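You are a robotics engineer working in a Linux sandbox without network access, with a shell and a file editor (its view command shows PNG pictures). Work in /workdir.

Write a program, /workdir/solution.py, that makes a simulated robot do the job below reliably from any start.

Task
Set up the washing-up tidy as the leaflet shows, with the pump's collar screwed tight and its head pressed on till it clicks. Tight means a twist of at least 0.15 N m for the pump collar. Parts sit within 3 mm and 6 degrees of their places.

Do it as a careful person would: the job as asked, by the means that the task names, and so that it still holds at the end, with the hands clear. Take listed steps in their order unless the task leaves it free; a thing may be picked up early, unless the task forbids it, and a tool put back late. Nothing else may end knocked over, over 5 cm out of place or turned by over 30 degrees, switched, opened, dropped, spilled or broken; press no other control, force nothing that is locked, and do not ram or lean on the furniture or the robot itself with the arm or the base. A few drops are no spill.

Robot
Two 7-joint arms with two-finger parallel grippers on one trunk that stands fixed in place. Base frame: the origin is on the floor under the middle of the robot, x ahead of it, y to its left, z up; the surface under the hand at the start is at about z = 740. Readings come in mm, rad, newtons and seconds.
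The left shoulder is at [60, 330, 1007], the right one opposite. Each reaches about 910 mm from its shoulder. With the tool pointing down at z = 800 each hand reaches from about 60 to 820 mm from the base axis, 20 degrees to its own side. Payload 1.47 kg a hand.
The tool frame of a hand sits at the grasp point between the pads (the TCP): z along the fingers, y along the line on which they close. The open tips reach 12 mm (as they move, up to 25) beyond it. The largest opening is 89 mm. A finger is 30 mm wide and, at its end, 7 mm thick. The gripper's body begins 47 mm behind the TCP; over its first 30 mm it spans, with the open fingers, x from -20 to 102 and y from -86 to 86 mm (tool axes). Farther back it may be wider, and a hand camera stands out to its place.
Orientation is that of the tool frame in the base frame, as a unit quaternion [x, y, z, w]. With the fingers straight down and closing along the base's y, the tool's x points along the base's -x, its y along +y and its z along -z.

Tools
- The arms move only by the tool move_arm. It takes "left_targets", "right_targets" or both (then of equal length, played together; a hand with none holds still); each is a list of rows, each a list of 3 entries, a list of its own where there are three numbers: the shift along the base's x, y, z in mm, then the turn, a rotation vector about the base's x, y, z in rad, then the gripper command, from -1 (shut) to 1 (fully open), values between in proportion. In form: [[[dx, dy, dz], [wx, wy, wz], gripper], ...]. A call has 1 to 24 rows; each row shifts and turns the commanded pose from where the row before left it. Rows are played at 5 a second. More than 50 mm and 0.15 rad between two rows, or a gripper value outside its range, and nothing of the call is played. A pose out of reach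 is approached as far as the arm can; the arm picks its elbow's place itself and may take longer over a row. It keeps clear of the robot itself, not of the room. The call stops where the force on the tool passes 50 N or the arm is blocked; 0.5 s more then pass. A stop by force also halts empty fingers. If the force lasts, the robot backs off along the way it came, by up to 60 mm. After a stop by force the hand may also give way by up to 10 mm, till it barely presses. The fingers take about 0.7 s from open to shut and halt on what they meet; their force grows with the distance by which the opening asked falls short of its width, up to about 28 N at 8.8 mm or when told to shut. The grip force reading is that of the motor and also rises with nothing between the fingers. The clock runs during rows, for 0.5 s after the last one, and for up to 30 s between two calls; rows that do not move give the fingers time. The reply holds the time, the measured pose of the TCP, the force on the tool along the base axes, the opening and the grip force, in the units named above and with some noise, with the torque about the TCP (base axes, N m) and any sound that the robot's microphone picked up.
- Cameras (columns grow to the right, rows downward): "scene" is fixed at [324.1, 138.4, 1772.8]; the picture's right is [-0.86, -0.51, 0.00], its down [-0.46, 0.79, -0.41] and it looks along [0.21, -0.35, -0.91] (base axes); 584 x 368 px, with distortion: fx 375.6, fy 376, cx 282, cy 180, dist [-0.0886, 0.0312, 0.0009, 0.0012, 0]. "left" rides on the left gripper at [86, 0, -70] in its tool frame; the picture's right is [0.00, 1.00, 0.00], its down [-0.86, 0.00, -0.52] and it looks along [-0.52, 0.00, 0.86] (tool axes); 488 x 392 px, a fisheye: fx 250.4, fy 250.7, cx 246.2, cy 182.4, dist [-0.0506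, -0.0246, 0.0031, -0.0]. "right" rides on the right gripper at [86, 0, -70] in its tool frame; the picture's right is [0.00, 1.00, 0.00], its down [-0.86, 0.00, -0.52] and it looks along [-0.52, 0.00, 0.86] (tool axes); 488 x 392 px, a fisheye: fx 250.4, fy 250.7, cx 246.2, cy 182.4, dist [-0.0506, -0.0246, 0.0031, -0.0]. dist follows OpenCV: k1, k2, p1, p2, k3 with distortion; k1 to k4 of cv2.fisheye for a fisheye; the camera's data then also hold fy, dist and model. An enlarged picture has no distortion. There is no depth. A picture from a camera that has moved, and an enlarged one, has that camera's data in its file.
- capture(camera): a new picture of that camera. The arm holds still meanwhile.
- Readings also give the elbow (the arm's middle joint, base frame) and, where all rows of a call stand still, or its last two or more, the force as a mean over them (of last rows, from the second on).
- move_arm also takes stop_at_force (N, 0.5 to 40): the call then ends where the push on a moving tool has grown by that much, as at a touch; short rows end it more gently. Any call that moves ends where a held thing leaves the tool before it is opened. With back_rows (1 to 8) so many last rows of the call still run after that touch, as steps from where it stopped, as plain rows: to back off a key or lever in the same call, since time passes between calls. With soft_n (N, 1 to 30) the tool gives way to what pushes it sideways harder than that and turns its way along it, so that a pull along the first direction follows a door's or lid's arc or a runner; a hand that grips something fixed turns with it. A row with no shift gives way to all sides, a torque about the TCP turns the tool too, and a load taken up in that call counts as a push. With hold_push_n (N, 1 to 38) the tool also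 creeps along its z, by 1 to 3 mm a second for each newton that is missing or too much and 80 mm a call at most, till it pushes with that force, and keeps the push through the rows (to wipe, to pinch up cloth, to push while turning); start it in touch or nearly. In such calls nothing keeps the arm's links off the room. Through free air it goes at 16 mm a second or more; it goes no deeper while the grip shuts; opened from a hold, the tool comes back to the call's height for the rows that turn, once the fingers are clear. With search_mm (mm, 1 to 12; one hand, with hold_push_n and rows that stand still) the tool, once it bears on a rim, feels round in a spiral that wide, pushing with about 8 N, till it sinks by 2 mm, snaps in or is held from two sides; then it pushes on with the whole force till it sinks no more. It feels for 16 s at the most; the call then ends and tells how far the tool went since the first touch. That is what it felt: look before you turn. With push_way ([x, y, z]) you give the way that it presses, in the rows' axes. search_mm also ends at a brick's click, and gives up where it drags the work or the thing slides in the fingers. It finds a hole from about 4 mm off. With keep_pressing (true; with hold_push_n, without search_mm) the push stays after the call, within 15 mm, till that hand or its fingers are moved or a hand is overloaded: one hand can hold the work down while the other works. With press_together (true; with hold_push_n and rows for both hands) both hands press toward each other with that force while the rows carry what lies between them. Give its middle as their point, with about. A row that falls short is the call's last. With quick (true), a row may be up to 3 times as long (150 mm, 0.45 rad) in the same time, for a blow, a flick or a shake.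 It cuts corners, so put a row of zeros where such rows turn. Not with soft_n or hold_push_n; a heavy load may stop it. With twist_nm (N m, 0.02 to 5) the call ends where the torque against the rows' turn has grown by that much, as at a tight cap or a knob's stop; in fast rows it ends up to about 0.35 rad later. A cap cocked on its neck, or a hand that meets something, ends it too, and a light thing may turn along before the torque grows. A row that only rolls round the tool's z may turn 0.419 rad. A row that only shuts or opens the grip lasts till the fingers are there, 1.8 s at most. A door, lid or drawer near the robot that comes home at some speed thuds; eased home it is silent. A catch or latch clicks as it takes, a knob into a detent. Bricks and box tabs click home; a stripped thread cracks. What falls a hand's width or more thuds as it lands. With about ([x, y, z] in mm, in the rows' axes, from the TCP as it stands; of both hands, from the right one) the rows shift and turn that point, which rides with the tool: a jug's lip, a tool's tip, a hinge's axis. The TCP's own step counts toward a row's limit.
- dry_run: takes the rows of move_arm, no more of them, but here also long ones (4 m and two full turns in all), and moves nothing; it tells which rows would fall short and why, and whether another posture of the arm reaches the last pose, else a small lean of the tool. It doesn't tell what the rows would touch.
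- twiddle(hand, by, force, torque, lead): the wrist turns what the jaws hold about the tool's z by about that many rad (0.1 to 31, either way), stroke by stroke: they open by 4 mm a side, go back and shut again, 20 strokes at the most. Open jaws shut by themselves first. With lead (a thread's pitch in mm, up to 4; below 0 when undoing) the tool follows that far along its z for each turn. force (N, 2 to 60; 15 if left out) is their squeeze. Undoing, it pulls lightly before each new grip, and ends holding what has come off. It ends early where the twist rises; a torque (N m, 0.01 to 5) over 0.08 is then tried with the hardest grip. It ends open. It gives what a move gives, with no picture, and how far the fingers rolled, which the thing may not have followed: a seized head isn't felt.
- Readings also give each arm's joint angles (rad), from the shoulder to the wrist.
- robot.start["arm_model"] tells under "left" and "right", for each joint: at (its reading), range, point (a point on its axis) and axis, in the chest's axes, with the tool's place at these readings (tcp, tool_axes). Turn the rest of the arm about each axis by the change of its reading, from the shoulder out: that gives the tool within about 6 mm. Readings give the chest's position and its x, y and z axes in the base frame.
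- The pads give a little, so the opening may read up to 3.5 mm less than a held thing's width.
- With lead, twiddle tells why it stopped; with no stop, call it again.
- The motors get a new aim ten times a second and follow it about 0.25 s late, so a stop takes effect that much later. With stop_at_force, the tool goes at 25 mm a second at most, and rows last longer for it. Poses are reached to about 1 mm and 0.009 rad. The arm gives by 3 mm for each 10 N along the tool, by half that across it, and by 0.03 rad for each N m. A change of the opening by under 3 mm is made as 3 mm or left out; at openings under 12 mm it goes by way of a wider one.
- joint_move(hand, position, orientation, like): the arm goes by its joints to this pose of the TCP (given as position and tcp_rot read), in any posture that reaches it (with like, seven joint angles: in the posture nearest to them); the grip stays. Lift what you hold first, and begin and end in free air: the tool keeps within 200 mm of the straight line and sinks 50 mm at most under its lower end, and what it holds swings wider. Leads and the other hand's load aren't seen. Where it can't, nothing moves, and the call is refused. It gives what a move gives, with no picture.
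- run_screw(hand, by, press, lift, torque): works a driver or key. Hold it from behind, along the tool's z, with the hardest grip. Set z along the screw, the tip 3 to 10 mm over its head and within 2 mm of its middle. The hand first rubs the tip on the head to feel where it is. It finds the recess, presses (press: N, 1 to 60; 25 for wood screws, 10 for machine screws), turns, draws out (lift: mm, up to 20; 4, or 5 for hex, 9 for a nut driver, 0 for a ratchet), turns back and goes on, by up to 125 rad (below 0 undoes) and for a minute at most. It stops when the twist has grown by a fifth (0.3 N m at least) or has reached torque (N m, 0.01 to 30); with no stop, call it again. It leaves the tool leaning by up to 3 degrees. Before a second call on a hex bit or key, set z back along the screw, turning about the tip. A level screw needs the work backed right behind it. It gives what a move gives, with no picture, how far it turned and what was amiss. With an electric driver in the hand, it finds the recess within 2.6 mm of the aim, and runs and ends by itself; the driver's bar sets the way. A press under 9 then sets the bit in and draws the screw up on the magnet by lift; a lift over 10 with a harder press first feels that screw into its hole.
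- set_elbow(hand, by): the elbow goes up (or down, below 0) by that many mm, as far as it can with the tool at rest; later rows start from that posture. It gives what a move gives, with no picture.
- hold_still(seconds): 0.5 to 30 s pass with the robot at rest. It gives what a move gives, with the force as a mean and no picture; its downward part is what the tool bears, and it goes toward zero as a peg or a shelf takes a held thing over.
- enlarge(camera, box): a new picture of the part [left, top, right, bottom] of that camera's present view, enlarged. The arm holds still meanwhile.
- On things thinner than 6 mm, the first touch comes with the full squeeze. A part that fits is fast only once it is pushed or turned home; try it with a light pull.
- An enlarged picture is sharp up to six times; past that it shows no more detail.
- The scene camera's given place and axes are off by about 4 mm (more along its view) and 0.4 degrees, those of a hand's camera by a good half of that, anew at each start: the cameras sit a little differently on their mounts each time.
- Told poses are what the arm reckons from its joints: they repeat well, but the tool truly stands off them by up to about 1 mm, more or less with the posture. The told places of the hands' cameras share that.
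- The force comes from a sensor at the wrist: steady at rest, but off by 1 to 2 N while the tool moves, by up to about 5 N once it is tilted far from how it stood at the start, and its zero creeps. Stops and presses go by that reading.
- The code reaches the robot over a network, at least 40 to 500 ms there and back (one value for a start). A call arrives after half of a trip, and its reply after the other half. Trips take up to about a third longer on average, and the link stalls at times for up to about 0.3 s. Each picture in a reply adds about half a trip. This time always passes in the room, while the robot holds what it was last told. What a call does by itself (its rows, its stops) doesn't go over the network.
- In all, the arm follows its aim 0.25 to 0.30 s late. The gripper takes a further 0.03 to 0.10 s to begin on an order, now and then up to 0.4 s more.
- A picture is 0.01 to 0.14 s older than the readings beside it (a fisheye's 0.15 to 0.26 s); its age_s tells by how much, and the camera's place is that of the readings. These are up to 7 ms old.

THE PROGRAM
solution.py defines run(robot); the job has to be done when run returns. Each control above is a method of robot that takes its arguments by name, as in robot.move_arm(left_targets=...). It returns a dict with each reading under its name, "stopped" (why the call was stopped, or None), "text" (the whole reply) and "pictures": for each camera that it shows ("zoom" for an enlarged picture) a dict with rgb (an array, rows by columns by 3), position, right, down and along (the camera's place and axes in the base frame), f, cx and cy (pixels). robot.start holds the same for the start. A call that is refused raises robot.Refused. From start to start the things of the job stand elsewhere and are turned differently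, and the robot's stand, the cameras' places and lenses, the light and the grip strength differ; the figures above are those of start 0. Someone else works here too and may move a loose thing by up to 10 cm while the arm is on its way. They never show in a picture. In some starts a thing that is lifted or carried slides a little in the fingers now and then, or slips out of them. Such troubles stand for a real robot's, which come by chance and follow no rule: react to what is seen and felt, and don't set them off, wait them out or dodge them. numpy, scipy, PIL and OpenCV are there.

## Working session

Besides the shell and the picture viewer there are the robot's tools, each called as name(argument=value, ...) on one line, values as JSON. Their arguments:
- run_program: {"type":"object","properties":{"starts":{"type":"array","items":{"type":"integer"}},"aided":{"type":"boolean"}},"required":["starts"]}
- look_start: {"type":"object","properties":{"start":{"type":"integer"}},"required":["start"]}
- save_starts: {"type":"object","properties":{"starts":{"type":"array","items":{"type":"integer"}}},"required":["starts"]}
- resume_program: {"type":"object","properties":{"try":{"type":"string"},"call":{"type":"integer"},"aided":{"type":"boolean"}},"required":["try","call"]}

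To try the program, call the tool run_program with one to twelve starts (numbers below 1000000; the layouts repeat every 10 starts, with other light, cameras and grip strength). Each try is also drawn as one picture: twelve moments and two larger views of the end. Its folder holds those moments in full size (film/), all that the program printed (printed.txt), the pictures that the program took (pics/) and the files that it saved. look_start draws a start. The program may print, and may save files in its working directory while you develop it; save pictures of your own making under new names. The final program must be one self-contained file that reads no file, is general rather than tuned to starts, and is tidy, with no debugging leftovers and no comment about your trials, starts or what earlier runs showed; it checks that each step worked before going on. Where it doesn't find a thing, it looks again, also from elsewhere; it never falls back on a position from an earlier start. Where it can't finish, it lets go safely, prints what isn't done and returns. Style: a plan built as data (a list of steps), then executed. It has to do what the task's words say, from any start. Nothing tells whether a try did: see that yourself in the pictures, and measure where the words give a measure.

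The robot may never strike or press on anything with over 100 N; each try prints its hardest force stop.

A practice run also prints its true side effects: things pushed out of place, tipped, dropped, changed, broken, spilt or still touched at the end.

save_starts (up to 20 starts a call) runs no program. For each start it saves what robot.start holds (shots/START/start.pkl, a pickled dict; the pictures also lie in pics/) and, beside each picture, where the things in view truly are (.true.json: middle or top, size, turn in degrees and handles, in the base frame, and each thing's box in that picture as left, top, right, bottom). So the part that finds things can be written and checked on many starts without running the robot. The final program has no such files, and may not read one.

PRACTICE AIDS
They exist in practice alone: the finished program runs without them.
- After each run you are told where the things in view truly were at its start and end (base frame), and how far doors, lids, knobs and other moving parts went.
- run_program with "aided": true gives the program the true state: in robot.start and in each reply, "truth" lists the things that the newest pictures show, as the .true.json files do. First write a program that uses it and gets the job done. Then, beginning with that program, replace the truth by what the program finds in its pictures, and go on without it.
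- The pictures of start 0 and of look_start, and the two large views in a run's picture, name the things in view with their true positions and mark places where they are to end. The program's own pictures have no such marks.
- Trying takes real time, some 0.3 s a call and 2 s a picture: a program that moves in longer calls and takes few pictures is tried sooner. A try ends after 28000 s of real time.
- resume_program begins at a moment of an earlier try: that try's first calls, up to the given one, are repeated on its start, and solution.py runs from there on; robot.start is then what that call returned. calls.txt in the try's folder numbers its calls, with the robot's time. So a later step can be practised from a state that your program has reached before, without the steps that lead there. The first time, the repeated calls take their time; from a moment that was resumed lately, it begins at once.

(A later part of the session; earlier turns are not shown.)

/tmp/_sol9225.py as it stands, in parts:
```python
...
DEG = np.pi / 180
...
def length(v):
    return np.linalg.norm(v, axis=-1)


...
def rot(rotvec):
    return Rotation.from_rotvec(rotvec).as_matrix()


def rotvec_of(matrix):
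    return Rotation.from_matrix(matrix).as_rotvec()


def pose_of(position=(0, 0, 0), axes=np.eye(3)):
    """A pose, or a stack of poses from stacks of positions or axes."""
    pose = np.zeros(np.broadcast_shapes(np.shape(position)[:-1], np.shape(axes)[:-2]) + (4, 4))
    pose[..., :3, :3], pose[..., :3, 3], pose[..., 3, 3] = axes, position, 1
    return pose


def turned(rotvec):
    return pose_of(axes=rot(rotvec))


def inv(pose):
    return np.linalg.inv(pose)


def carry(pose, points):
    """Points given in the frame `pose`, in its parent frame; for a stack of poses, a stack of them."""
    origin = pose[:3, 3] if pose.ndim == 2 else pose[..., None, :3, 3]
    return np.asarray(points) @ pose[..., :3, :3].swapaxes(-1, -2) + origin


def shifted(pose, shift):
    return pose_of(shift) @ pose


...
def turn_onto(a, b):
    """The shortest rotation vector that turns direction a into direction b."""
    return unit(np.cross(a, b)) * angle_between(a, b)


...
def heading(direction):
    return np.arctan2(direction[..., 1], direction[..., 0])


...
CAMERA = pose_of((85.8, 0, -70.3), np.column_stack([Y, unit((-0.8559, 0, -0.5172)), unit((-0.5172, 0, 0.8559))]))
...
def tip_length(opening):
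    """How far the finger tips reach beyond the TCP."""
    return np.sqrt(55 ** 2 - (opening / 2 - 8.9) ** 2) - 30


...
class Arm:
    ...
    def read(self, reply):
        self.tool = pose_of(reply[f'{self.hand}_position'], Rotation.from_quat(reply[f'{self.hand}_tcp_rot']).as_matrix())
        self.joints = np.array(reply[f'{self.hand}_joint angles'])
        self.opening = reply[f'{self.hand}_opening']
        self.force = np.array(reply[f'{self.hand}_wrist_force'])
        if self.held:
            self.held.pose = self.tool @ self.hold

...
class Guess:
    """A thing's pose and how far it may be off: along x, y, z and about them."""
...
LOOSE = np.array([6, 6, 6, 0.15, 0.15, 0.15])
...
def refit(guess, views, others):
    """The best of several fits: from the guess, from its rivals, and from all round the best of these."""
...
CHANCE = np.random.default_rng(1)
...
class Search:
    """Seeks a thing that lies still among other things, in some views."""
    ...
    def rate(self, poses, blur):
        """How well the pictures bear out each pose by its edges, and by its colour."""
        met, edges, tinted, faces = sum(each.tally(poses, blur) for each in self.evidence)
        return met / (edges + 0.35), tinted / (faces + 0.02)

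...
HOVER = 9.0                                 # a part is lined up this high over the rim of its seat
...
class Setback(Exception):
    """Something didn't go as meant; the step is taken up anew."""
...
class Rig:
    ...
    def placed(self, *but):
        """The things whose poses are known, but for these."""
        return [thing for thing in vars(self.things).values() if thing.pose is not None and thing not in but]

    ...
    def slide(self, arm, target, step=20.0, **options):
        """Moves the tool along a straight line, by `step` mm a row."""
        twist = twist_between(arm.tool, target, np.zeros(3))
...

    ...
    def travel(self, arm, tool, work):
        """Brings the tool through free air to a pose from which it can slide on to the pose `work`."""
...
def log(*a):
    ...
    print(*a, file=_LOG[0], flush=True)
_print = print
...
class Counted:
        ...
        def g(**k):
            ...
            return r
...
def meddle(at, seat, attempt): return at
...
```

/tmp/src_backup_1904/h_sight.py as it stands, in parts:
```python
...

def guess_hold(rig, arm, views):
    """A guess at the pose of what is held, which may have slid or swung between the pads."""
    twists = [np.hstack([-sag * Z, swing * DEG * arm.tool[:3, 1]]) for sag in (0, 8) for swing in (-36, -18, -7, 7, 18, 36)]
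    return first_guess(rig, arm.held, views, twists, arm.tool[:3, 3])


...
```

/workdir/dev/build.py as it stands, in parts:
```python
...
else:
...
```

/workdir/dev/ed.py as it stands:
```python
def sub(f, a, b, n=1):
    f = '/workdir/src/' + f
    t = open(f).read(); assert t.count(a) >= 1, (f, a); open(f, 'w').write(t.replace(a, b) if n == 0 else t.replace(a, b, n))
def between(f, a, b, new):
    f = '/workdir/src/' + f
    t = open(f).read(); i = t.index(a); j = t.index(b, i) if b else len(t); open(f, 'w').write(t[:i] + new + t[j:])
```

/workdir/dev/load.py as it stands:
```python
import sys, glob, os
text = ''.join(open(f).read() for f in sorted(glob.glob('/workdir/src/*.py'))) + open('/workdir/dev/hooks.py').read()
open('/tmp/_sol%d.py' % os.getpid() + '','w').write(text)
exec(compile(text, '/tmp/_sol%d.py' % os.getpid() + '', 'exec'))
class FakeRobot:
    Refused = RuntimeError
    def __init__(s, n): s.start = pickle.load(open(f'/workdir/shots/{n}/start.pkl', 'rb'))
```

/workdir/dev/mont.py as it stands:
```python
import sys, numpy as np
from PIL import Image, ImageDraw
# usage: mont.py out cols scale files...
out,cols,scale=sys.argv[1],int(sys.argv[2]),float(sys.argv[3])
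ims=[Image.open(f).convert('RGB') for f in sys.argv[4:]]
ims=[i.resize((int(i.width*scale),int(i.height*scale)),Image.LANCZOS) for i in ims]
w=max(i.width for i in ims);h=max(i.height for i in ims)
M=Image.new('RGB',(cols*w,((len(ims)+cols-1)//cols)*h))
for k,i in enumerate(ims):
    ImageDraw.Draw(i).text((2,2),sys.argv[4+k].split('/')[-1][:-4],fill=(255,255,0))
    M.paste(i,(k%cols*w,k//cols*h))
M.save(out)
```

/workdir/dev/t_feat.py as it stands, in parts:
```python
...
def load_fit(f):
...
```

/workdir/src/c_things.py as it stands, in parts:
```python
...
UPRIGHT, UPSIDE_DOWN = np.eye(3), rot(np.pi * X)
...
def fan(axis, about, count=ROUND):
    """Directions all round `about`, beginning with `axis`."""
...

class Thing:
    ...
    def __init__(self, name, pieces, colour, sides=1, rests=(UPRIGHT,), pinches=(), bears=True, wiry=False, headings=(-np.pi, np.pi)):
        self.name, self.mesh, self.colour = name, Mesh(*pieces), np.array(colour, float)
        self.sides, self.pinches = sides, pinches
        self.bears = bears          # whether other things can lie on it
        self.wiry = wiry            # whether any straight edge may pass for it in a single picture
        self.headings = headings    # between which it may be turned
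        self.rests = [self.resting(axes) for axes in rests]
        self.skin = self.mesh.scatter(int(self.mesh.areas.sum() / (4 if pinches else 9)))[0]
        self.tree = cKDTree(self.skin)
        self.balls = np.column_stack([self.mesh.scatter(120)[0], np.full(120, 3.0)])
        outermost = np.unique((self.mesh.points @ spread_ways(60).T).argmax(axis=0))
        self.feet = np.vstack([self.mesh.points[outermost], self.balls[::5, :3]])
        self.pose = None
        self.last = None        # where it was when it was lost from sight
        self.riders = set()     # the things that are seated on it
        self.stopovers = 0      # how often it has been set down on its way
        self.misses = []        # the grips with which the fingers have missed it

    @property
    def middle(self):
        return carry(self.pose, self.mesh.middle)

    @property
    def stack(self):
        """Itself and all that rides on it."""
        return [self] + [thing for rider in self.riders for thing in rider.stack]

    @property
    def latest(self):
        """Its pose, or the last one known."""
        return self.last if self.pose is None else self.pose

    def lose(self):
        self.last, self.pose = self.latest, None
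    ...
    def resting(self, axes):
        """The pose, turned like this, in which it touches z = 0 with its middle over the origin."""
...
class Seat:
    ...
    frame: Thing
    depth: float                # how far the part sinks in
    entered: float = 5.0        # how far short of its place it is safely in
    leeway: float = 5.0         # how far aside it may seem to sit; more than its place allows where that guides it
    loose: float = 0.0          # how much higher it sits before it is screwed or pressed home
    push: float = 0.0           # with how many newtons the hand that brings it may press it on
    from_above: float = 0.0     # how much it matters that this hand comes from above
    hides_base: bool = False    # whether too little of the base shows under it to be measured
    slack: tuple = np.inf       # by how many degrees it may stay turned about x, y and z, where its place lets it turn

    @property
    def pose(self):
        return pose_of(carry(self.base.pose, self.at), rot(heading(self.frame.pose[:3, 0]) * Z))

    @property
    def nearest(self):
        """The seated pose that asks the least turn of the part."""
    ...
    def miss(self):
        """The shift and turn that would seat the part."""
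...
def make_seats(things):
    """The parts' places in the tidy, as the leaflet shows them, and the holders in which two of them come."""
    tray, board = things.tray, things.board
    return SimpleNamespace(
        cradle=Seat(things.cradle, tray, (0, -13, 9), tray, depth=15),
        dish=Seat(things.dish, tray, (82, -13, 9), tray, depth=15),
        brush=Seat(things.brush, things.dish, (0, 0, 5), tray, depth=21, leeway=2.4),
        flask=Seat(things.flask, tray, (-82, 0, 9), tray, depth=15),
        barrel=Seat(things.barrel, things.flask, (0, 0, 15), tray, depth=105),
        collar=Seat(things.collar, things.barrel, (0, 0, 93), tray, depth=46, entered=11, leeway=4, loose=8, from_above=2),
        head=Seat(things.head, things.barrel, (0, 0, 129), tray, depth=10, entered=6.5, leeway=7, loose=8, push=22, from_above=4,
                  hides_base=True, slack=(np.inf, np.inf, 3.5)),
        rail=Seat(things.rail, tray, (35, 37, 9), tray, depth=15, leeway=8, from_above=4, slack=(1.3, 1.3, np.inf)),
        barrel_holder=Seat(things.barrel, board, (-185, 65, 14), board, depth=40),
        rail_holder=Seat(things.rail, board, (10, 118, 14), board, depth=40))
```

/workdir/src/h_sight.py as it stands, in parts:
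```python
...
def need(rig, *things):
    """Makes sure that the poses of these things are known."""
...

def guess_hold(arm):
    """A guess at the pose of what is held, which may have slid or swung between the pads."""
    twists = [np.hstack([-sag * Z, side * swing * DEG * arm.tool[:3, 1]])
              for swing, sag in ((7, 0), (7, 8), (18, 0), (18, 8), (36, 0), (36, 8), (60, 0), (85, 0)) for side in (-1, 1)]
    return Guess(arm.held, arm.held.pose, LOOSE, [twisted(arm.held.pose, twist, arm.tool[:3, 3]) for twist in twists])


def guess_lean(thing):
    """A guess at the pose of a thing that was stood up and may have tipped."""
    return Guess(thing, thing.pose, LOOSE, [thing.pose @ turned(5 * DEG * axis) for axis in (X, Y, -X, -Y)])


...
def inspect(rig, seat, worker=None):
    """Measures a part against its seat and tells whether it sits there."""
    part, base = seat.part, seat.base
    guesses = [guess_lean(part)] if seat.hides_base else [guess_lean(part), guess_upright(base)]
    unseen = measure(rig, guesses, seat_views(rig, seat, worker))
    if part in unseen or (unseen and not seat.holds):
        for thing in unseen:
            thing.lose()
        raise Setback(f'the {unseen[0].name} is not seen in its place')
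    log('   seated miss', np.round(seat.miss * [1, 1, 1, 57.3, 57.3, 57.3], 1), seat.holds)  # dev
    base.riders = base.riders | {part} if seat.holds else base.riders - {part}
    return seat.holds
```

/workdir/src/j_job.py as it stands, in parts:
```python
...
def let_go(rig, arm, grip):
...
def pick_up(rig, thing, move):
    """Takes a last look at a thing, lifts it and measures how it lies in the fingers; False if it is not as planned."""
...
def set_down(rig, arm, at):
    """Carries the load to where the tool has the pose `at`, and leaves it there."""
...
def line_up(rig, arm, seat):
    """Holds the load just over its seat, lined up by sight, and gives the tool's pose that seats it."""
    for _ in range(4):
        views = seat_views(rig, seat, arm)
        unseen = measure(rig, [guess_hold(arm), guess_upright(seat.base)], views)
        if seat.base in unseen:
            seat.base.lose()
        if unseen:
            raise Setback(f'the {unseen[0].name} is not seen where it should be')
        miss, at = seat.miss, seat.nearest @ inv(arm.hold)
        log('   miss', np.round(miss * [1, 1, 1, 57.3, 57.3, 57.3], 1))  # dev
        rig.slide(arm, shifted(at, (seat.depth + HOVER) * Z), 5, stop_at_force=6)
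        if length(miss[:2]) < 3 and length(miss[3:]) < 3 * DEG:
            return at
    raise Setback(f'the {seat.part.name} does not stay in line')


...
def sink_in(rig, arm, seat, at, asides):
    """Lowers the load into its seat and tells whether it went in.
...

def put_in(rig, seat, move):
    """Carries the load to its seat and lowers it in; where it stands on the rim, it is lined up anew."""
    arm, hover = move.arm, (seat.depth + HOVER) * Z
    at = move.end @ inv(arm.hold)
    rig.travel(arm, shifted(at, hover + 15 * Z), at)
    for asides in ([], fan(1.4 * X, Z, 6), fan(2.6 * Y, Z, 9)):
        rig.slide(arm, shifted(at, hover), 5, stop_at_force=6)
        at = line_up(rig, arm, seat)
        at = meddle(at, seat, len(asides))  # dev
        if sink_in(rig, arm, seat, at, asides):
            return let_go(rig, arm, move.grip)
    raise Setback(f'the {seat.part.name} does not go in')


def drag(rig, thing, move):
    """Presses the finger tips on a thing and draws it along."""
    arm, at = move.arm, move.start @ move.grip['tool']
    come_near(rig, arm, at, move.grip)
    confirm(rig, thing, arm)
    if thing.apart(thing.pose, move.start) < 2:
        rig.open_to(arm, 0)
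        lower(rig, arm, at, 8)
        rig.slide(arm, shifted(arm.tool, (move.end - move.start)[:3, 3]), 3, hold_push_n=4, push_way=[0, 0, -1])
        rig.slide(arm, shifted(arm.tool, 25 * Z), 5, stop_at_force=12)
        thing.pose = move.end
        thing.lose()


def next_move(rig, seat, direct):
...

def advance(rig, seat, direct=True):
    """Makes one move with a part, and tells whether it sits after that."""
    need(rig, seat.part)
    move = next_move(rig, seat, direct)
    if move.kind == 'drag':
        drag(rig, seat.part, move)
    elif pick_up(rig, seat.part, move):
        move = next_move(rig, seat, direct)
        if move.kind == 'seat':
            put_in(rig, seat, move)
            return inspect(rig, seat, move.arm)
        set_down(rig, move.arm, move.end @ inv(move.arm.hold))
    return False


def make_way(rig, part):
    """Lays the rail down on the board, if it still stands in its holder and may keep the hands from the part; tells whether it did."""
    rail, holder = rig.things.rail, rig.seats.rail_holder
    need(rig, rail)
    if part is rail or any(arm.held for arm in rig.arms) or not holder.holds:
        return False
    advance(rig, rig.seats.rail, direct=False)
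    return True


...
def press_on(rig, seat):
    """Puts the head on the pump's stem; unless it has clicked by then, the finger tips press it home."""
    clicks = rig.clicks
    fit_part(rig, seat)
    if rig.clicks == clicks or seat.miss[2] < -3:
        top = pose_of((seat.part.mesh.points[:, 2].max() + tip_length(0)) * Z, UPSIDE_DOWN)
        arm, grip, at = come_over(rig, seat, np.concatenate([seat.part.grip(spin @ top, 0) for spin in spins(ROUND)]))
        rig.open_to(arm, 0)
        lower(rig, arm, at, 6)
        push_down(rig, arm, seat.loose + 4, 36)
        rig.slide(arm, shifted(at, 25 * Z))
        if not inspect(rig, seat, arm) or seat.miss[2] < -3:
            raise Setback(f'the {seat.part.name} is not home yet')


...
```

View /tmp/m.png

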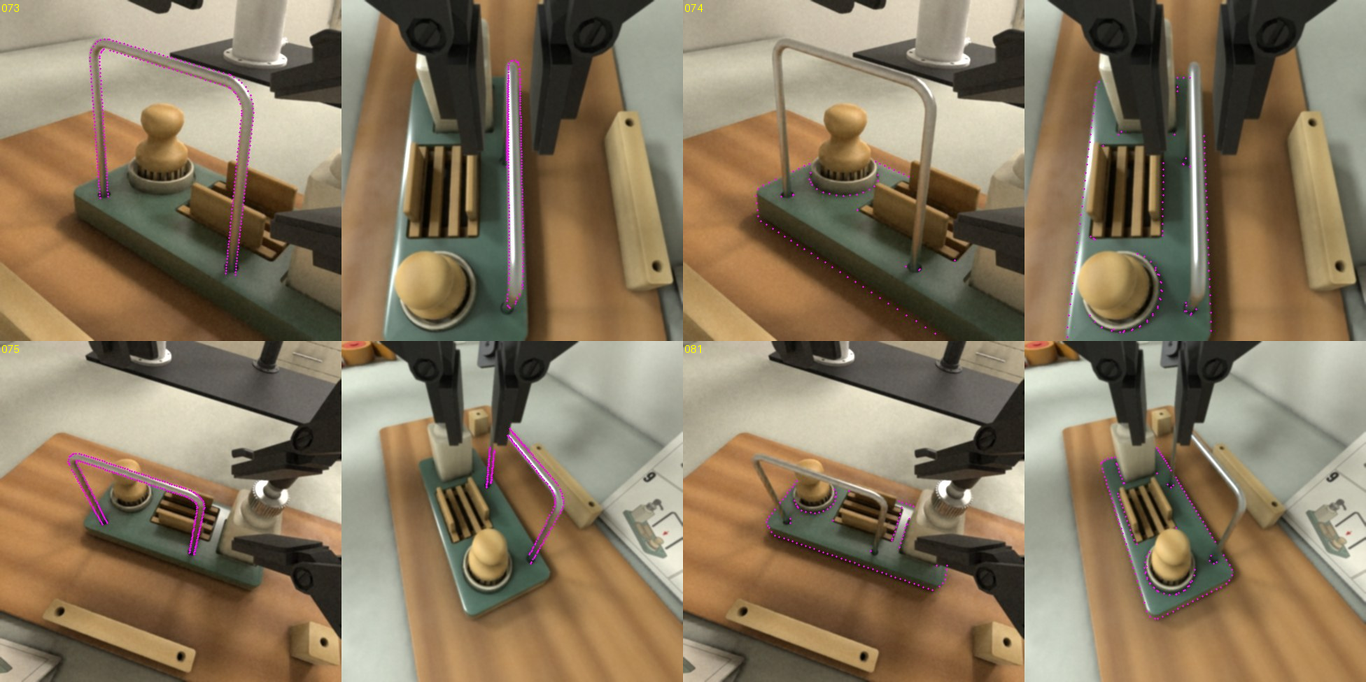

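```bash
cd /workdir; python3 - <<'E'
exec(open('dev/ed.py').read())
between('c_things.py', '''    @property
    def askew(self):''', '''    @property
    def likely_poses''', '''    @property
    def askew(self):
        """The turn that sets the seated part straight, its lean being judged by its top; none where it is straight enough."""
        off = inv(self.nearest) @ self.part.pose
        turn = turn_onto(carry(off, self.part.top), Z) - heading(off[:3, 0]) * Z
        return np.hstack([np.zeros(3), self.nearest[:3, :3] @ np.where(np.abs(turn) > np.multiply(self.slack, DEG), turn, 0)])

''')
sub('c_things.py', 'may stay turned about x, y and z, where', 'may stay turned about its x, y and z, where')
sub('c_things.py', 'slack=(1.3, 1.3, np.inf)', 'slack=(1.0, 2.5, np.inf)')
sub('c_things.py', '''        self.rests = [self.resting(axes) for axes in rests]
''', '''        self.top = self.mesh.points[:, 2].max() * Z
        self.rests = [self.resting(axes) for axes in rests]
''')
sub('j_job.py', 'pose_of((seat.part.mesh.points[:, 2].max() + tip_length(0)) * Z, UPSIDE_DOWN)', 'pose_of(seat.part.top + tip_length(0) * Z, UPSIDE_DOWN)')
sub('j_job.py', '''    """Holds the load just over its seat, lined up by sight, and gives the tool's pose that seats it."""''',
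 '''    """Holds the load just over its seat, lined up by sight; gives the tool's pose that seats it, or None if the load has swung."""''')
sub('j_job.py', '''        rig.slide(arm, shifted(at, (seat.depth + HOVER) * Z), 5, stop_at_force=6)
''', '''        if length(miss[3:]) > 10 * DEG:
            rig.slide(arm, shifted(arm.tool, 25 * Z), 5, stop_at_force=12)
            return None
        rig.slide(arm, shifted(at, (seat.depth + HOVER) * Z), 5, stop_at_force=6)
''')
between('j_job.py', 'def put_in(', 'def drag(', '''def put_in(rig, seat, move):
    """Carries the load to its seat and lowers it in, lining it up anew where it stands on the rim; False if it has swung."""
    arm, hover = move.arm, (seat.depth + HOVER) * Z
    at = move.end @ inv(arm.hold)
    rig.travel(arm, shifted(at, hover + 15 * Z), at)
    for asides in ([], fan(1.4 * X, Z, 6), fan(2.6 * Y, Z, 9)):
        rig.slide(arm, shifted(at, hover), 5, stop_at_force=6)
        at = line_up(rig, arm, seat)
        if at is None:
            return False
        at = meddle(at, seat, len(asides))  # dev
        if sink_in(rig, arm, seat, at, asides):
            let_go(rig, arm, move.grip)
            return True
    raise Setback(f'the {seat.part.name} does not go in')


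''')
between('j_job.py', 'def advance(', 'def make_way(', '''def deliver(rig, seat, direct):
    """Takes the part that is held to its seat or to a stopover, and tells whether it sits after that."""
    for _ in range(3):
        move = next_move(rig, seat, direct)
        if move.kind == 'set down':
            set_down(rig, move.arm, move.end @ inv(move.arm.hold))
            return False
        if put_in(rig, seat, move):
            return inspect(rig, seat, move.arm)
    raise Setback(f'the {seat.part.name} keeps sliding in the fingers')


def advance(rig, seat, direct=True):
    """Makes one move with a part, and tells whether it sits after that."""
    need(rig, seat.part)
    move = next_move(rig, seat, direct)
    if move.kind == 'drag':
        drag(rig, seat.part, move)
        return False
    return pick_up(rig, seat.part, move) and deliver(rig, seat, direct)


''')
sub('h_sight.py', "seat.miss * [1, 1, 1, 57.3, 57.3, 57.3], 1), seat.holds)  # dev", "seat.miss * [1, 1, 1, 57.3, 57.3, 57.3], 1), seat.holds, 'askew', np.round(seat.askew[3:] / DEG, 1))  # dev")
E
python3 dev/build.py runs/038_start119/state4.pkl; grep -n "def top\b\|\.top\b" src/*.py | cut -c1-140
```

```text
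resume at call 176
2293 lines
src/c_things.py:39:        self.top = self.mesh.points[:, 2].max() * Z
src/c_things.py:248:        turn = turn_onto(carry(off, self.part.top), Z) - heading(off[:3, 0]) * Z
src/f_room.py:19:        self.top = self.points[:, 2].max()
src/f_room.py:29:            low = (radii == radius) & (centres[..., 2] < self.top + radius + FAR)
src/j_job.py:270:        top = pose_of(seat.part.top + tip_length(0) * Z, UPSIDE_DOWN)
```

resume_program(try="038_start119", call=176)

```text
start 119: the program ran to its end; ended at 969 s after 259 calls; force stops 0; side effects: none; picture: runs/039_start119/film.png
truly, at the start (base frame, mm): sponge cradle middle [444.0, 2.0, 770.0], turned -113.0 degrees; brush dish middle [616.0, -205.0, 763.0], turned -90.0 degrees; palm brush middle [671.0, -140.0, 786.0], turned -90.0 degrees; square flask middle [629.0, 370.0, 766.0], turned 75.0 degrees; pump barrel middle [651.0, 195.0, 823.0], turned -90.0 degrees; cloth rail middle [704.0, 0.0, 823.0], turned -90.0 degrees; pump collar middle [709.0, 212.0, 759.0], turned -3.0 degrees; pump head middle [666.0, 37.0, 761.0], turned -90.0 degrees; tidy tray middle [561.0, 10.0, 762.0], turned -90.0 degrees; tidy parts board middle [586.0, 10.0, 767.0], turned -90.0 degrees
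truly, at the end (base frame, mm): sponge cradle middle [548.0, 10.0, 780.0], turned 90.0 degrees; brush dish middle [549.0, -72.0, 772.0], turned 120.0 degrees; palm brush middle [548.0, -71.0, 800.0], turned -107.0 degrees; square flask middle [561.0, 92.0, 819.0], turned -89.0 degrees; pump barrel middle [561.0, 92.0, 843.0], turned 61.0 degrees; cloth rail middle [598.0, -25.0, 828.0], turned -90.0 degrees; pump collar middle [561.0, 92.0, 876.0], turned -95.0 degrees; pump head middle [561.0, 74.0, 914.0], turned -90.0 degrees
stand the flask in the square pocket: the flask is not seen where it should be
The washing-up tidy is set up.
```

```bash
cd /workdir; sed -n '/STEP 4/,/STEP 5/p' runs/039_start119/log.txt | cut -c1-170;  sed -n '/STEP 9/,$p' runs/039_start119/log.txt | grep -E "seated|final cloth"; python3 dev/mont.py /tmp/m.png 2 0.7 runs/039_start119/fits/00{1,2}.jpg runs/038_start119/fits/03{4,6}.jpg
```

```text
STEP 4 stand the flask in the square pocket call 177 t 364.1 cpu 1
  move flask left cost 3.9 w 52 flaw 0.0 seat | tilt 45 az -105 cam -105 -> tilt 45 az -90 cam 90 at [561.  93. 759.] up [0. 0. 1.]
   [0] flask mid [628.7 374.3 765.9] tilt 90.1 yaw -75.0 score 0.64 C 0.33 [0.62 0.67] share [1. 1.] moved 4.4 {t90 s0.71 C0.66 g354 c0.97 | t90 s0.71 C0.66 g356 c0.97 | 
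   gripped 51.8 of 52.0 off [ 0.2 -0.4  1.5] force [0.2 0.1 0.4]
   [1] flask mid [627.8 375.2 789.7] tilt 91.7 yaw -92.9 score 0.64 C 0.57 [0.66 0.64] share [0.86 0.96] moved 1.3 
  move flask left cost 2.3 w 52 flaw 0.0 seat | tilt 45 az -105 cam -104 -> tilt 47 az -89 cam 91 at [561.  93. 759.] up [0. 0. 1.]
   [2] BAD flask mid [559.4 108.5 836. ] tilt 42.9 yaw -89.5 score 0.28 C 0.29 [0.36 0.21] share [0.9  0.89] moved 17.0 
   [3] tray mid [560.7  12.6 761.4] tilt 0.0 yaw -90.0 score 0.73 C 0.33 [0.87 0.56] share [0.24 0.07] moved 2.1 
>>> stand the flask in the square pocket: the flask is not seen where it should be
   ! call 206 t 436 move_arm 6 stopped in row 4 (left hand): the force on the tool changed by as much as was asked; the commanded pose now lies on the row's line, as far 
   bears at [ 0.8  0.7 17.  -0.  -0.1  0.1] force [ 0.1 -0.1  0.5]
  seek flask [([538.0, 348.0, 770.0], 0.48)]
   [4] flask mid [538.1 347.6 771.1] tilt 97.5 yaw -97.8 score 0.78 C 0.76 [0.87 0.71] share [1. 1.] moved -1.0 {t97 s0.77 C0.80 g378 c0.92 | t97 s0.77 C0.80 g378 c0.92 |
  move flask left cost 4.4 w 52 flaw 0.0 seat | tilt 60 az -97 cam -97 -> tilt 38 az 90 cam -90 at [561.  95. 758.] up [0. 0. 1.]
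   [5] flask mid [538.5 350.5 769.1] tilt 96.6 yaw -96.2 score 0.74 C 0.74 [0.81 0.7 ] share [1. 1.] moved 3.5 {t97 s0.76 C0.80 g378 c0.97 | t97 s0.76 C0.80 g378 c0.97 | 
   gripped 51.8 of 52.0 off [ 0.4 -1.   0.7] force [-0.5  0.3  3.4]
   [6] flask mid [538.5 350.7 792.9] tilt 96.7 yaw -94.9 score 0.72 C 0.82 [0.84 0.64] share [0.83 0.97] moved 0.9 
  move flask left cost 1.3 w 52 flaw 0.0 seat | tilt 59 az -97 cam -97 -> tilt 38 az 90 cam -90 at [561.  95. 758.] up [0. 0. 1.]
   [7] flask mid [560.9  95.1 842.6] tilt 1.4 yaw 89.9 score 0.61 C 0.67 [0.8  0.47] share [0.82 0.95] moved 1.2 
   [8] tray mid [560.4   9.9 762.1] tilt 0.0 yaw -89.7 score 0.70 C 0.17 [0.73 0.85] share [0.17 0.12] moved 2.8 
   miss [ -2.4  -3.2 -23.6  -0.    1.4   0.3]
   [9] flask mid [559.7  91.7 842.8] tilt 0.4 yaw 90.3 score 0.62 C 0.63 [0.77 0.51] share [0.82 0.94] moved 0.2 
   [10] tray mid [560.4   9.8 762.1] tilt 0.0 yaw -89.8 score 0.70 C 0.15 [0.76 0.76] share [0.19 0.13] moved 0.1 
   miss [  0.7  -0.1 -23.8  -0.2  -0.3  -0.1]
   bears at [ 0.5 -0.2  0.8  0.  -0.2  0.2] force [0.1 0.2 0.4]
   [11] flask mid [559.7  91.6 819.5] tilt 0.2 yaw 89.8 score 0.64 C 0.48 [0.68 0.62] share [0.88 0.84] moved 1.0 
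   [12] tray mid [560.4   9.7 761.7] tilt 0.1 yaw -89.8 score 0.76 C 0.19 [0.79 0.87] share [0.18 0.16] moved 0.3 
   seated miss [ 0.3  0.3 -0.9  0.1  0.1  0.4] True askew [0. 0. 0.]
STEP 5 hang the pump barrel in the flask call 253 t 527.1 cpu 28
   seated miss [ 0.1 -0.7  0.2 -0.  -0.1 -0. ] True askew [0. 0. 0.]
   final cloth rail [ 1.8  0.  -0.3  0.1  0.1  0.1] True False
```

View /tmp/m.png

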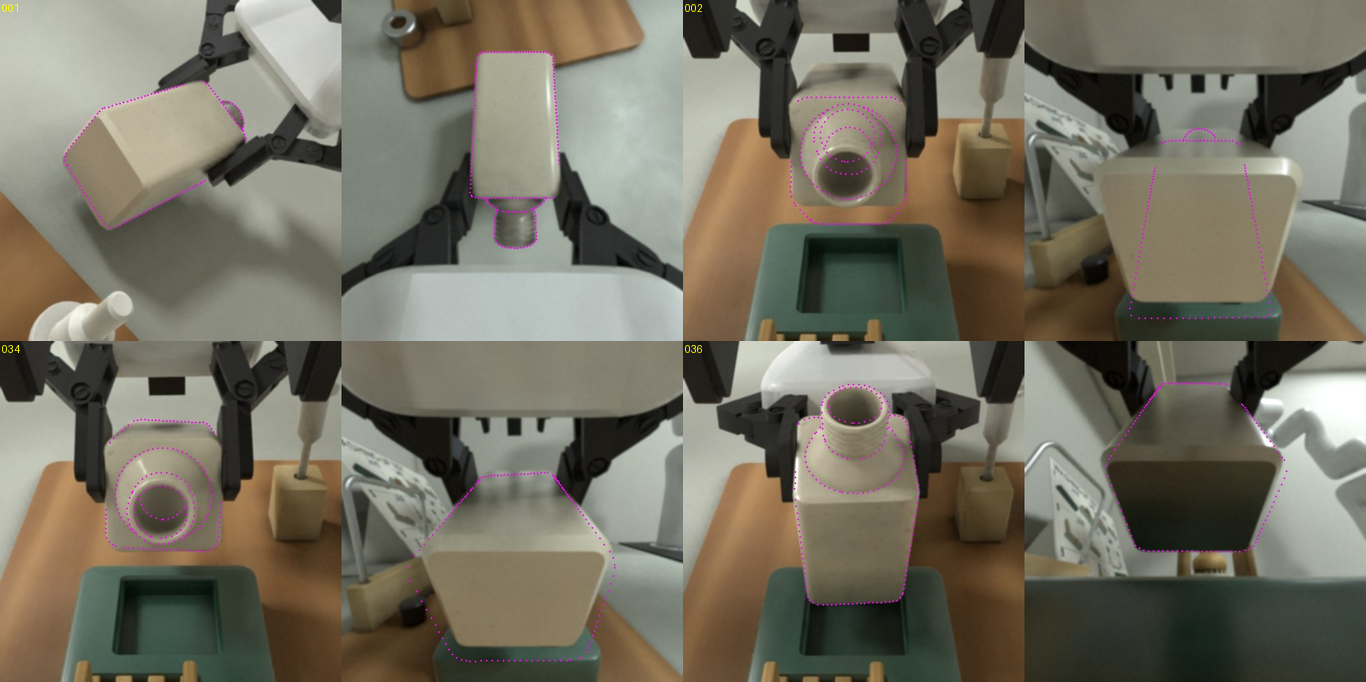

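```bash
cd /workdir; cat > dev/t_hold.py <<'E'
exec(open('/workdir/dev/t_feat.py').read().split("if 't_feat' in")[0])
def held_cases(run):
    L=open(f'/workdir/runs/{run}/log.txt').read().split('\n'); hand=None
    for i,l in enumerate(L):
        m=re.match(r'  move .* (left|right) cost',l)
        if m: hand=m[1]
        m=re.match(r'\s+\[(\d+)\]( BAD)? .* score ([\d.]+) .* moved ([\d.]+)',l)
        if m and '{' not in l and (L[i-1].startswith('   gripped') and 'seated' not in ''.join(L[i+1:i+3]) or (i+2<len(L) and L[i+2].startswith('   miss')) or (i+2<len(L) and 'not seen where' in L[i+2])):
            yield int(m[1]),hand,float(m[3]),float(m[4])
def wide(rig,arm,views,n=6000,top=5):
    thing=arm.held
    poses=arm.tool@pose_of(CHANCE.normal(0,(8,0.5,8),(n,3)))@turned(np.outer(CHANCE.uniform(-1.8,1.8,n),Y))@arm.hold
    s=Search(thing,views,rig.placed(thing)); e,c=s.rate(poses,3.0)
    return Guess(thing,thing.pose,LOOSE,poses[np.argsort(-e*(0.15+c))[:top]])
for run in [r.split('/')[-2] for pat in sys.argv[1:] for r in sorted(glob.glob(f'/workdir/runs/{pat}*/log.txt'))]:
    for k,hand,score,moved in held_cases(run):
        if moved<6 and score>0.5: continue
        try: rig,thing,pose,views=load_fit(f'/workdir/runs/{run}/fits/{k:03d}.pkl')
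        except Exception as e: continue
        arm=next(a for a in rig.arms if a.hand==hand); v=[v for v in views if v.arm is arm]
        if not v or thing.pose is None: continue
        for t in vars(rig.things).values(): t.riders=set()
        arm.tool=v[0].told@inv(CAMERA); arm.held=thing; arm.hold=inv(arm.tool)@thing.pose
        others=[(t.mesh,t.pose) for t in rig.placed(thing)]; out=f'{run} {k} {thing.name} was {score} {moved}'
        for name,f in (('old',lambda: guess_hold(arm)),('new',lambda: wide(rig,arm,views))):
            t0=time.process_time(); g=refit(f(),views,others); rel=inv(arm.tool)@g.pose@inv(arm.hold)
            out+=' | %s s%.2f C%.2f shift %s swing %.0f %.1fs'%(name,g.score,g.closure,np.round(rel[:3,3]),rotvec_of(rel[:3,:3])[1]/DEG,time.process_time()-t0)
        _print(out,flush=True); arm.held=None
E
export OMP_NUM_THREADS=1 OPENBLAS_NUM_THREADS=1; (python3 dev/t_hold.py 039 038 036 > /tmp/a.txt 2>&1 &  python3 dev/t_hold.py 02 030 031 032 033 > /tmp/b.txt 2>&1; wait); cat /tmp/a.txt /tmp/b.txt | cut -c1-200
```

```text
039_start119 2 flask was 0.28 17.0 | old s0.27 C0.29 shift [ 1. -2.  8.] swing 43 2.2s | new s0.59 C0.53 shift [-9. -2. 10.] swing 74 1.7s
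038_start110 28 palm brush was 0.48 0.4 | old s0.52 C0.45 shift [-0. -1.  0.] swing 0 2.2s | new s0.51 C0.44 shift [-1. -1. -0.] swing 0 1.7s
038_start111 16 sponge cradle was 0.65 6.1 | old s0.65 C0.70 shift [-0.  1.  6.] swing -0 2.0s | new s0.65 C0.70 shift [-0.  1.  6.] swing -0 1.4s
038_start111 27 palm brush was 0.5 0.7 | old s0.50 C0.46 shift [-0.  0. -1.] swing 1 2.0s | new s0.50 C0.46 shift [-0.  0. -1.] swing 1 1.3s
038_start112 15 sponge cradle was 0.48 2.8 | old s0.51 C0.41 shift [-1.  1. -3.] swing -1 2.0s | new s0.51 C0.41 shift [-1.  1. -3.] swing -1 1.3s
038_start113 27 palm brush was 0.48 1.4 | old s0.48 C0.38 shift [-1.  0.  1.] swing 0 2.0s | new s0.48 C0.38 shift [-1.  0.  1.] swing 0 1.3s
038_start114 29 palm brush was 0.46 1.4 | old s0.48 C0.44 shift [-1. -1.  0.] swing -0 2.0s | new s0.46 C0.42 shift [-1. -1. -0.] swing -0 1.3s
038_start115 15 sponge cradle was 0.44 0.9 | old s0.43 C0.34 shift [ 1. -1. -0.] swing -0 1.9s | new s0.43 C0.34 shift [ 1. -1. -0.] swing -0 1.2s
038_start116 15 sponge cradle was 0.48 1.7 | old s0.48 C0.43 shift [-0.  0. -1.] swing 0 1.9s | new s0.48 C0.43 shift [-0.  0. -1.] swing 0 1.2s
038_start119 34 flask was 0.39 21.9 | old s0.40 C0.47 shift [-3. -1.  8.] swing 68 2.1s | new s0.48 C0.39 shift [-8. -2.  9.] swing 67 1.3s
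036_start100 64 cloth rail was 0.64 6.5 | old s0.61 C0.39 shift [ 0. -2.  0.] swing -0 1.9s | new s0.61 C0.39 shift [ 0. -2.  0.] swing -0 1.5s
036_start100 65 cloth rail was 0.76 9.4 | old s0.76 C0.66 shift [ 2.  4. -9.] swing -2 2.0s | new s0.76 C0.66 shift [ 2.  4. -9.] swing -2 1.2s
036_start101 27 palm brush was 0.48 2.0 | old s0.49 C0.48 shift [-0. -2. -1.] swing -0 1.8s | new s0.49 C0.48 shift [-0. -2. -1.] swing -0 1.1s
036_start104 31 palm brush was 0.46 2.0 | old s0.48 C0.41 shift [ 1. -2. -1.] swing -1 1.8s | new s0.45 C0.38 shift [ 1. -2. -1.] swing -0 1.2s
036_start105 17 sponge cradle was 0.48 1.0 | old s0.50 C0.38 shift [ 0.  1. -0.] swing -0 1.7s | new s0.50 C0.38 shift [ 0.  1. -0.] swing -0 1.1s
036_start106 15 sponge cradle was 0.5 1.8 | old s0.49 C0.40 shift [-0. -0. -2.] swing 1 1.7s | new s0.49 C0.40 shift [-0. -0. -2.] swing 1 1.1s
036_start109 30 palm brush was 0.47 1.1 | old s0.47 C0.41 shift [-1. -1. -0.] swing 2 1.8s | new s0.47 C0.41 shift [-1. -1. -0.] swing 2 1.3s
020_start21 39 palm brush was 0.59 16.3 | old s0.58 C0.47 shift [9. 0. 4.] swing -37 2.1s | new s0.57 C0.48 shift [9. 0. 4.] swing -37 1.7s
020_start22 21 sponge cradle was 0.5 1.8 | old s0.50 C0.40 shift [ 0. -1. -1.] swing -1 2.0s | new s0.50 C0.40 shift [ 0. -1. -1.] swing -1 1.5s
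020_start28 44 palm brush was 0.47 1.1 | old s0.48 C0.37 shift [ 1.  0. -0.] swing -3 2.2s | new s0.48 C0.37 shift [ 1.  0. -0.] swing -3 1.4s
020_start28 46 palm brush was 0.49 10.4 | old s0.49 C0.46 shift [-6. -1.  2.] swing 23 2.2s | new s0.48 C0.37 shift [ 1. -0.  0.] swing -3 1.4s
020_start28 48 palm brush was 0.53 11.4 | old s0.49 C0.40 shift [ 7. -1.  2.] swing -27 2.2s | new s0.47 C0.50 shift [ 7. -0.  3.] swing -27 1.4s
020_start28 50 palm brush was 0.49 0.3 | old s0.50 C0.42 shift [-1.  0. -0.] swing 1 2.3s | new s0.50 C0.42 shift [-1.  0. -0.] swing 1 1.4s
021_start34 29 palm brush was 0.49 2.1 | old s0.49 C0.39 shift [ 0. -1. -2.] swing 1 2.0s | new s0.49 C0.39 shift [ 0. -1. -2.] swing 1 1.2s
021_start39 19 sponge cradle was 0.49 0.4 | old s0.50 C0.52 shift [ 0.  1. -0.] swing -0 1.9s | new s0.50 C0.52 shift [ 0.  1. -0.] swing -0 1.2s
029_start41 18 sponge cradle was 0.66 6.3 | old s0.64 C0.44 shift [ 0. -0.  6.] swing -1 2.1s | new s0.64 C0.44 shift [ 0. -0.  6.] swing -1 1.4s
029_start41 29 palm brush was 0.49 1.1 | old s0.49 C0.48 shift [-1. -1.  0.] swing 0 2.0s | new s0.49 C0.48 shift [-1. -1.  0.] swing 0 1.2s
029_start43 29 palm brush was 0.5 1.3 | old s0.51 C0.38 shift [-1. -0. -0.] swing 0 2.0s | new s0.51 C0.38 shift [-1. -0. -0.] swing 0 1.2s
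029_start45 19 sponge cradle was 0.46 0.4 | old s0.44 C0.40 shift [0. 0. 0.] swing -0 1.8s | new s0.44 C0.40 shift [0. 0. 0.] swing -0 1.2s
029_start45 34 palm brush was 0.41 2.7 | old s0.40 C0.48 shift [ 1. -1. -2.] swing 1 1.8s | new s0.40 C0.48 shift [ 1. -1. -2.] swing 1 1.2s
029_start45 40 flask was 0.49 2.3 | old s0.49 C0.40 shift [-3. -0.  0.] swing 2 1.8s | new s0.49 C0.40 shift [-3. -0.  0.] swing 2 1.4s
029_start45 41 flask was 0.42 10.5 | old s0.45 C0.30 shift [11. -2. -6.] swing -1 1.7s | new s0.43 C0.27 shift [10. -1. -6.] swing -2 1.1s
029_start45 45 flask was 0.49 0.7 | old s0.50 C0.56 shift [ 0. -0.  0.] swing 0 1.6s | new s0.50 C0.56 shift [ 0. -0.  0.] swing 0 1.1s
029_start45 50 flask was 0.5 1.3 | old s0.49 C0.50 shift [1. 0. 0.] swing -1 2.1s | new s0.49 C0.50 shift [1. 0. 0.] swing -1 1.3s
029_start46 15 sponge cradle was 0.48 1.0 | old s0.49 C0.36 shift [ 0. -0. -1.] swing -0 1.9s | new s0.49 C0.36 shift [ 0. -0. -1.] swing -0 1.2s
029_start46 29 palm brush was 0.5 1.5 | old s0.50 C0.41 shift [-0. -1.  0.] swing 0 1.8s | new s0.50 C0.41 shift [-0. -1.  0.] swing 0 1.3s
029_start47 16 sponge cradle was 0.66 6.8 | old s0.65 C0.49 shift [1. 0. 6.] swing -1 2.2s | new s0.65 C0.49 shift [1. 0. 6.] swing -1 1.3s
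029_start47 36 flask was 0.7 25.5 | old s0.71 C0.72 shift [-19.   1.  17.] swing 0 2.0s | new s0.70 C0.70 shift [-19.   1.  17.] swing 0 1.2s
029_start49 31 palm brush was 0.49 1.7 | old s0.51 C0.43 shift [-1. -1.  1.] swing -1 2.0s | new s0.51 C0.43 shift [-1. -1.  1.] swing -1 1.3s
029_start49 32 palm brush was 0.49 3.1 | old s0.55 C0.43 shift [ 1.  1. -2.] swing -0 2.1s | new s0.55 C0.43 shift [ 1.  1. -2.] swing -0 1.4s
```

```bash
cd /workdir; python3 - <<'E'
exec(open('dev/ed.py').read())
between('h_sight.py', 'def guess_hold(', 'def guess_lean(', '''def guess_hold(rig, arm, views, count=10000):
    """A guess at the pose of what is held, which may have slid or swung between the pads."""
    slides, swings = CHANCE.normal(0, (9, 0.5, 9), (count, 3)), np.outer(CHANCE.uniform(-1.8, 1.8, count), Y)
    poses = arm.tool @ pose_of(slides, rot(swings)) @ arm.hold
    merits = Search(arm.held, views, rig.placed(arm.held)).merits(poses, 3.0)
    return Guess(arm.held, arm.held.pose, LOOSE, poses[np.argsort(-merits)[:7]])


''')
sub('j_job.py', 'guess_hold(arm)', 'guess_hold(rig, arm, views)', 0)
t=open('dev/t_hold.py').read().replace("(('old',lambda: guess_hold(arm)),('new',lambda: wide(rig,arm,views)))","(('new',lambda: guess_hold(rig,arm,views)),)*3").replace('moved<6 and score>0.5','moved<6 and score>0.42')
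open('dev/t_hold.py','w').write(t)
E
grep -n "guess_hold" src/*.py dev/sim.py dev/x_*.py | cut -c1-120
export OMP_NUM_THREADS=1 OPENBLAS_NUM_THREADS=1; (python3 dev/t_hold.py 039 038 036 > /tmp/a.txt 2>&1 &  python3 dev/t_hold.py 02 030 031 032 033 > /tmp/b.txt 2>&1; wait); cat /tmp/a.txt /tmp/b.txt | sed -E 's/new //g; s/shift //g; s/ C0\.[0-9]+//g' | cut -c1-200;  python3 dev/build.py runs/038_start119/state4.pkl
```

```text
src/h_sight.py:194:def guess_hold(rig, arm, views, count=10000):
src/j_job.py:61:    if measure(rig, [guess_hold(rig, arm, views)], views):
src/j_job.py:91:        unseen = measure(rig, [guess_hold(rig, arm, views), guess_upright(seat.base)], views)
039_start119 2 flask was 0.28 17.0 | s0.59 [-9. -2. 10.] swing 74 1.8s | s0.60 [-9. -2. 10.] swing 74 1.5s | s0.60 [-9. -2. 10.] swing 74 1.4s
038_start111 16 sponge cradle was 0.65 6.1 | s0.65 [-0.  1.  6.] swing -0 1.5s | s0.65 [-0.  1.  6.] swing -0 1.3s | s0.65 [-0.  1.  6.] swing -0 1.4s
038_start119 34 flask was 0.39 21.9 | s0.49 [-8. -2.  9.] swing 67 1.7s | s0.49 [-8. -2.  9.] swing 67 1.6s | s0.49 [-8. -2.  9.] swing 67 1.6s
036_start100 64 cloth rail was 0.64 6.5 | s0.61 [ 0. -2.  0.] swing -0 1.8s | s0.61 [ 0. -2.  0.] swing -0 1.4s | s0.61 [ 0. -2.  0.] swing -0 1.4s
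036_start100 65 cloth rail was 0.76 9.4 | s0.76 [ 2.  4. -9.] swing -2 1.5s | s0.76 [ 2.  4. -9.] swing -2 1.5s | s0.76 [ 2.  4. -9.] swing -2 1.6s
020_start21 39 palm brush was 0.59 16.3 | s0.57 [9. 0. 4.] swing -37 1.7s | s0.57 [9. 0. 4.] swing -37 1.4s | s0.57 [9. 1. 4.] swing -37 1.4s
020_start28 46 palm brush was 0.49 10.4 | s0.48 [ 1. -0.  0.] swing -3 1.5s | s0.48 [ 1. -0.  0.] swing -4 1.4s | s0.48 [ 1. -0.  0.] swing -3 1.4s
020_start28 48 palm brush was 0.53 11.4 | s0.48 [7. 0. 3.] swing -26 1.7s | s0.49 [7. 0. 2.] swing -27 1.6s | s0.41 [-0. -0. -0.] swing 0 1.6s
029_start41 18 sponge cradle was 0.66 6.3 | s0.64 [ 0. -0.  6.] swing -1 1.8s | s0.64 [ 0. -0.  6.] swing -1 1.5s | s0.64 [ 0. -0.  6.] swing -1 1.5s
029_start45 34 palm brush was 0.41 2.7 | s0.40 [ 1. -1. -2.] swing 1 1.5s | s0.40 [ 1. -1. -2.] swing 1 1.5s | s0.40 [ 1. -1. -2.] swing 1 1.5s
029_start45 41 flask was 0.42 10.5 | s0.44 [10. -1. -5.] swing -2 2.0s | s0.44 [10. -1. -6.] swing -2 1.6s | s0.43 [10. -1. -6.] swing -2 1.6s
029_start47 16 sponge cradle was 0.66 6.8 | s0.65 [1. 0. 6.] swing -1 1.6s | s0.65 [1. 0. 6.] swing -1 1.7s | s0.65 [1. 0. 6.] swing -1 1.7s
029_start47 36 flask was 0.7 25.5 | s0.70 [-19.   1.  17.] swing 0 1.5s | s0.70 [-19.   1.  17.] swing 0 1.5s | s0.70 [-19.   1.  17.] swing 0 1.5s
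resume at call 176
2294 lines
```

resume_program(try="038_start119", call=176)

```text
start 119: the program ran to its end; ended at 880 s after 224 calls; force stops 0; side effects: none; picture: runs/040_start119/film.png
truly, at the start (base frame, mm): sponge cradle middle [444.0, 2.0, 770.0], turned -113.0 degrees; brush dish middle [616.0, -205.0, 763.0], turned -90.0 degrees; palm brush middle [671.0, -140.0, 786.0], turned -90.0 degrees; square flask middle [629.0, 370.0, 766.0], turned 75.0 degrees; pump barrel middle [651.0, 195.0, 823.0], turned -90.0 degrees; cloth rail middle [704.0, 0.0, 823.0], turned -90.0 degrees; pump collar middle [709.0, 212.0, 759.0], turned -3.0 degrees; pump head middle [666.0, 37.0, 761.0], turned -90.0 degrees; tidy tray middle [561.0, 10.0, 762.0], turned -90.0 degrees; tidy parts board middle [586.0, 10.0, 767.0], turned -90.0 degrees
truly, at the end (base frame, mm): sponge cradle middle [548.0, 10.0, 780.0], turned 90.0 degrees; brush dish middle [549.0, -72.0, 772.0], turned 120.0 degrees; palm brush middle [548.0, -71.0, 800.0], turned -107.0 degrees; square flask middle [562.0, 92.0, 819.0], turned 90.0 degrees; pump barrel middle [562.0, 92.0, 843.0], turned -180.0 degrees; cloth rail middle [598.0, -25.0, 828.0], turned -90.0 degrees; pump collar middle [562.0, 92.0, 876.0], turned 17.0 degrees; pump head middle [562.0, 74.0, 914.0], turned -91.0 degrees
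The washing-up tidy is set up.
```

```bash
cd /workdir; sed -n '/STEP 4/,/STEP 5/p' runs/040_start119/log.txt | cut -c1-150; sed -n '/STEP 9/,$p' runs/040_start119/log.txt | grep -E "seated|final cloth"; python3 dev/build.py
```

```text
STEP 4 stand the flask in the square pocket call 177 t 364.1 cpu 1
  move flask left cost 3.9 w 52 flaw 0.0 seat | tilt 45 az -105 cam -105 -> tilt 45 az -90 cam 90 at [561.  93. 759.] up [0. 0. 1.]
   [0] flask mid [628.7 373.5 766. ] tilt 90.0 yaw -49.9 score 0.72 C 0.70 [0.8  0.65] share [1. 1.] moved 3.7 {t90 s0.72 C0.66 g360 c0.98 | t90 s0.72
   gripped 52.6 of 52.0 off [ 0.2 -0.4 -0.6] force [0.2 0.2 0.3]
   [1] flask mid [628.4 375.6 790.2] tilt 91.8 yaw -93.1 score 0.66 C 0.60 [0.66 0.68] share [0.86 0.96] moved 1.8 
  move flask left cost 2.3 w 52 flaw 0.0 seat | tilt 45 az -105 cam -105 -> tilt 47 az -90 cam 90 at [561.  93. 759.] up [0. 0. 1.]
   [2] flask mid [560.   88.5 839. ] tilt 8.2 yaw -89.9 score 0.62 C 0.50 [0.65 0.6 ] share [0.94 0.98] moved 6.7 
   [3] tray mid [560.4  11.4 762.6] tilt 0.0 yaw -89.9 score 0.69 C 0.23 [0.79 0.72] share [0.12 0.26] moved 1.1 
   miss [ -0.3  13.4 -20.    8.1   0.7  -0. ]
   [4] flask mid [560.4  93.5 843.4] tilt 0.2 yaw -90.1 score 0.62 C 0.59 [0.68 0.58] share [0.92 0.97] moved 0.6 
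   [5] tray mid [560.6  10.9 762.8] tilt 0.1 yaw -89.8 score 0.70 C 0.35 [0.79 0.73] share [0.14 0.33] moved 0.6 
   miss [ -0.   -0.4 -23.7   0.2  -0.    0.2]
   bears at [ 0.3 -0.2  2.   0.4  0.   0.1] force [ 0.2  0.7 -1.8]
   [6] flask mid [561.   93.6 820.1] tilt 0.9 yaw -89.8 score 0.62 C 0.51 [0.64 0.63] share [0.88 0.84] moved 1.7 
   [7] tray mid [560.7  11.4 762.5] tilt 0.1 yaw -89.9 score 0.69 C 0.35 [0.74 0.73] share [0.17 0.38] moved 0.6 
   seated miss [-0.4 -1.1 -0.9 -0.9 -0.1 -0. ] True askew [0. 0. 0.]
STEP 5 hang the pump barrel in the flask call 213 t 436.1 cpu 13
   seated miss [-0.  -0.6 -0.5 -0.2  0.   0.2] True askew [0. 0. 0.]
   final cloth rail [-0.9 -0.6  0.7 -0.   0.1 -0.4] True False
2293 lines
```

```bash
cd /workdir; sed -n '186,200p' runs/038_start119/calls.txt | cut -c1-330; echo; grep -c . runs/040_start119/calls.txt; sed -n '187,200p' runs/040_start119/calls.txt | cut -c1-330; sed -n '/def limb_balls/,/^def strain/p' src/b_body.py
```

```text
186 388.4 s move_arm
187 390.1 s joint_move
188 391.5 s hold_still
189 391.9 s enlarge
190 392.6 s enlarge
191 397.4 s joint_move
192 399.3 s joint_move
193 401.7 s joint_move
194 406.1 s joint_move
195 407.7 s move_arm
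196 410.9 s joint_move
197 412.3 s hold_still
198 412.7 s enlarge
199 413.4 s enlarge
200 420.2 s move_arm

400
187 389.6 s move_arm
188 391.3 s joint_move
189 392.7 s hold_still
190 393.1 s enlarge
191 393.8 s enlarge
192 398.0 s joint_move
193 400.0 s joint_move
194 405.8 s joint_move
195 407.5 s joint_move
196 409.0 s move_arm
197 411.5 s joint_move
198 413.0 s hold_still
199 413.4 s enlarge
200 414.1 s enlarge
    def limb_balls(self, joints):
        links = self.links(joints)
        return np.concatenate([moved_balls(links[:, link], balls) for link, balls in self.limbs.items()], axis=1)

    def balls(self, joints, loaded=True):
        """Balls that cover the arm, its hand and its load in each of these postures."""
        balls = hand_balls(round(self.opening))
        if self.held and loaded:
            balls = np.vstack([balls, moved_balls(self.hold, self.held.balls)])
        return np.concatenate([self.limb_balls(joints), moved_balls(self.tools(joints), balls)], axis=1)


def moved_balls(poses, balls):
    centres = carry(poses, balls[:, :3])
    return np.concatenate([centres, np.broadcast_to(balls[:, 3:], centres.shape[:-1] + (1,))], axis=-1)


def strain(joints):
```

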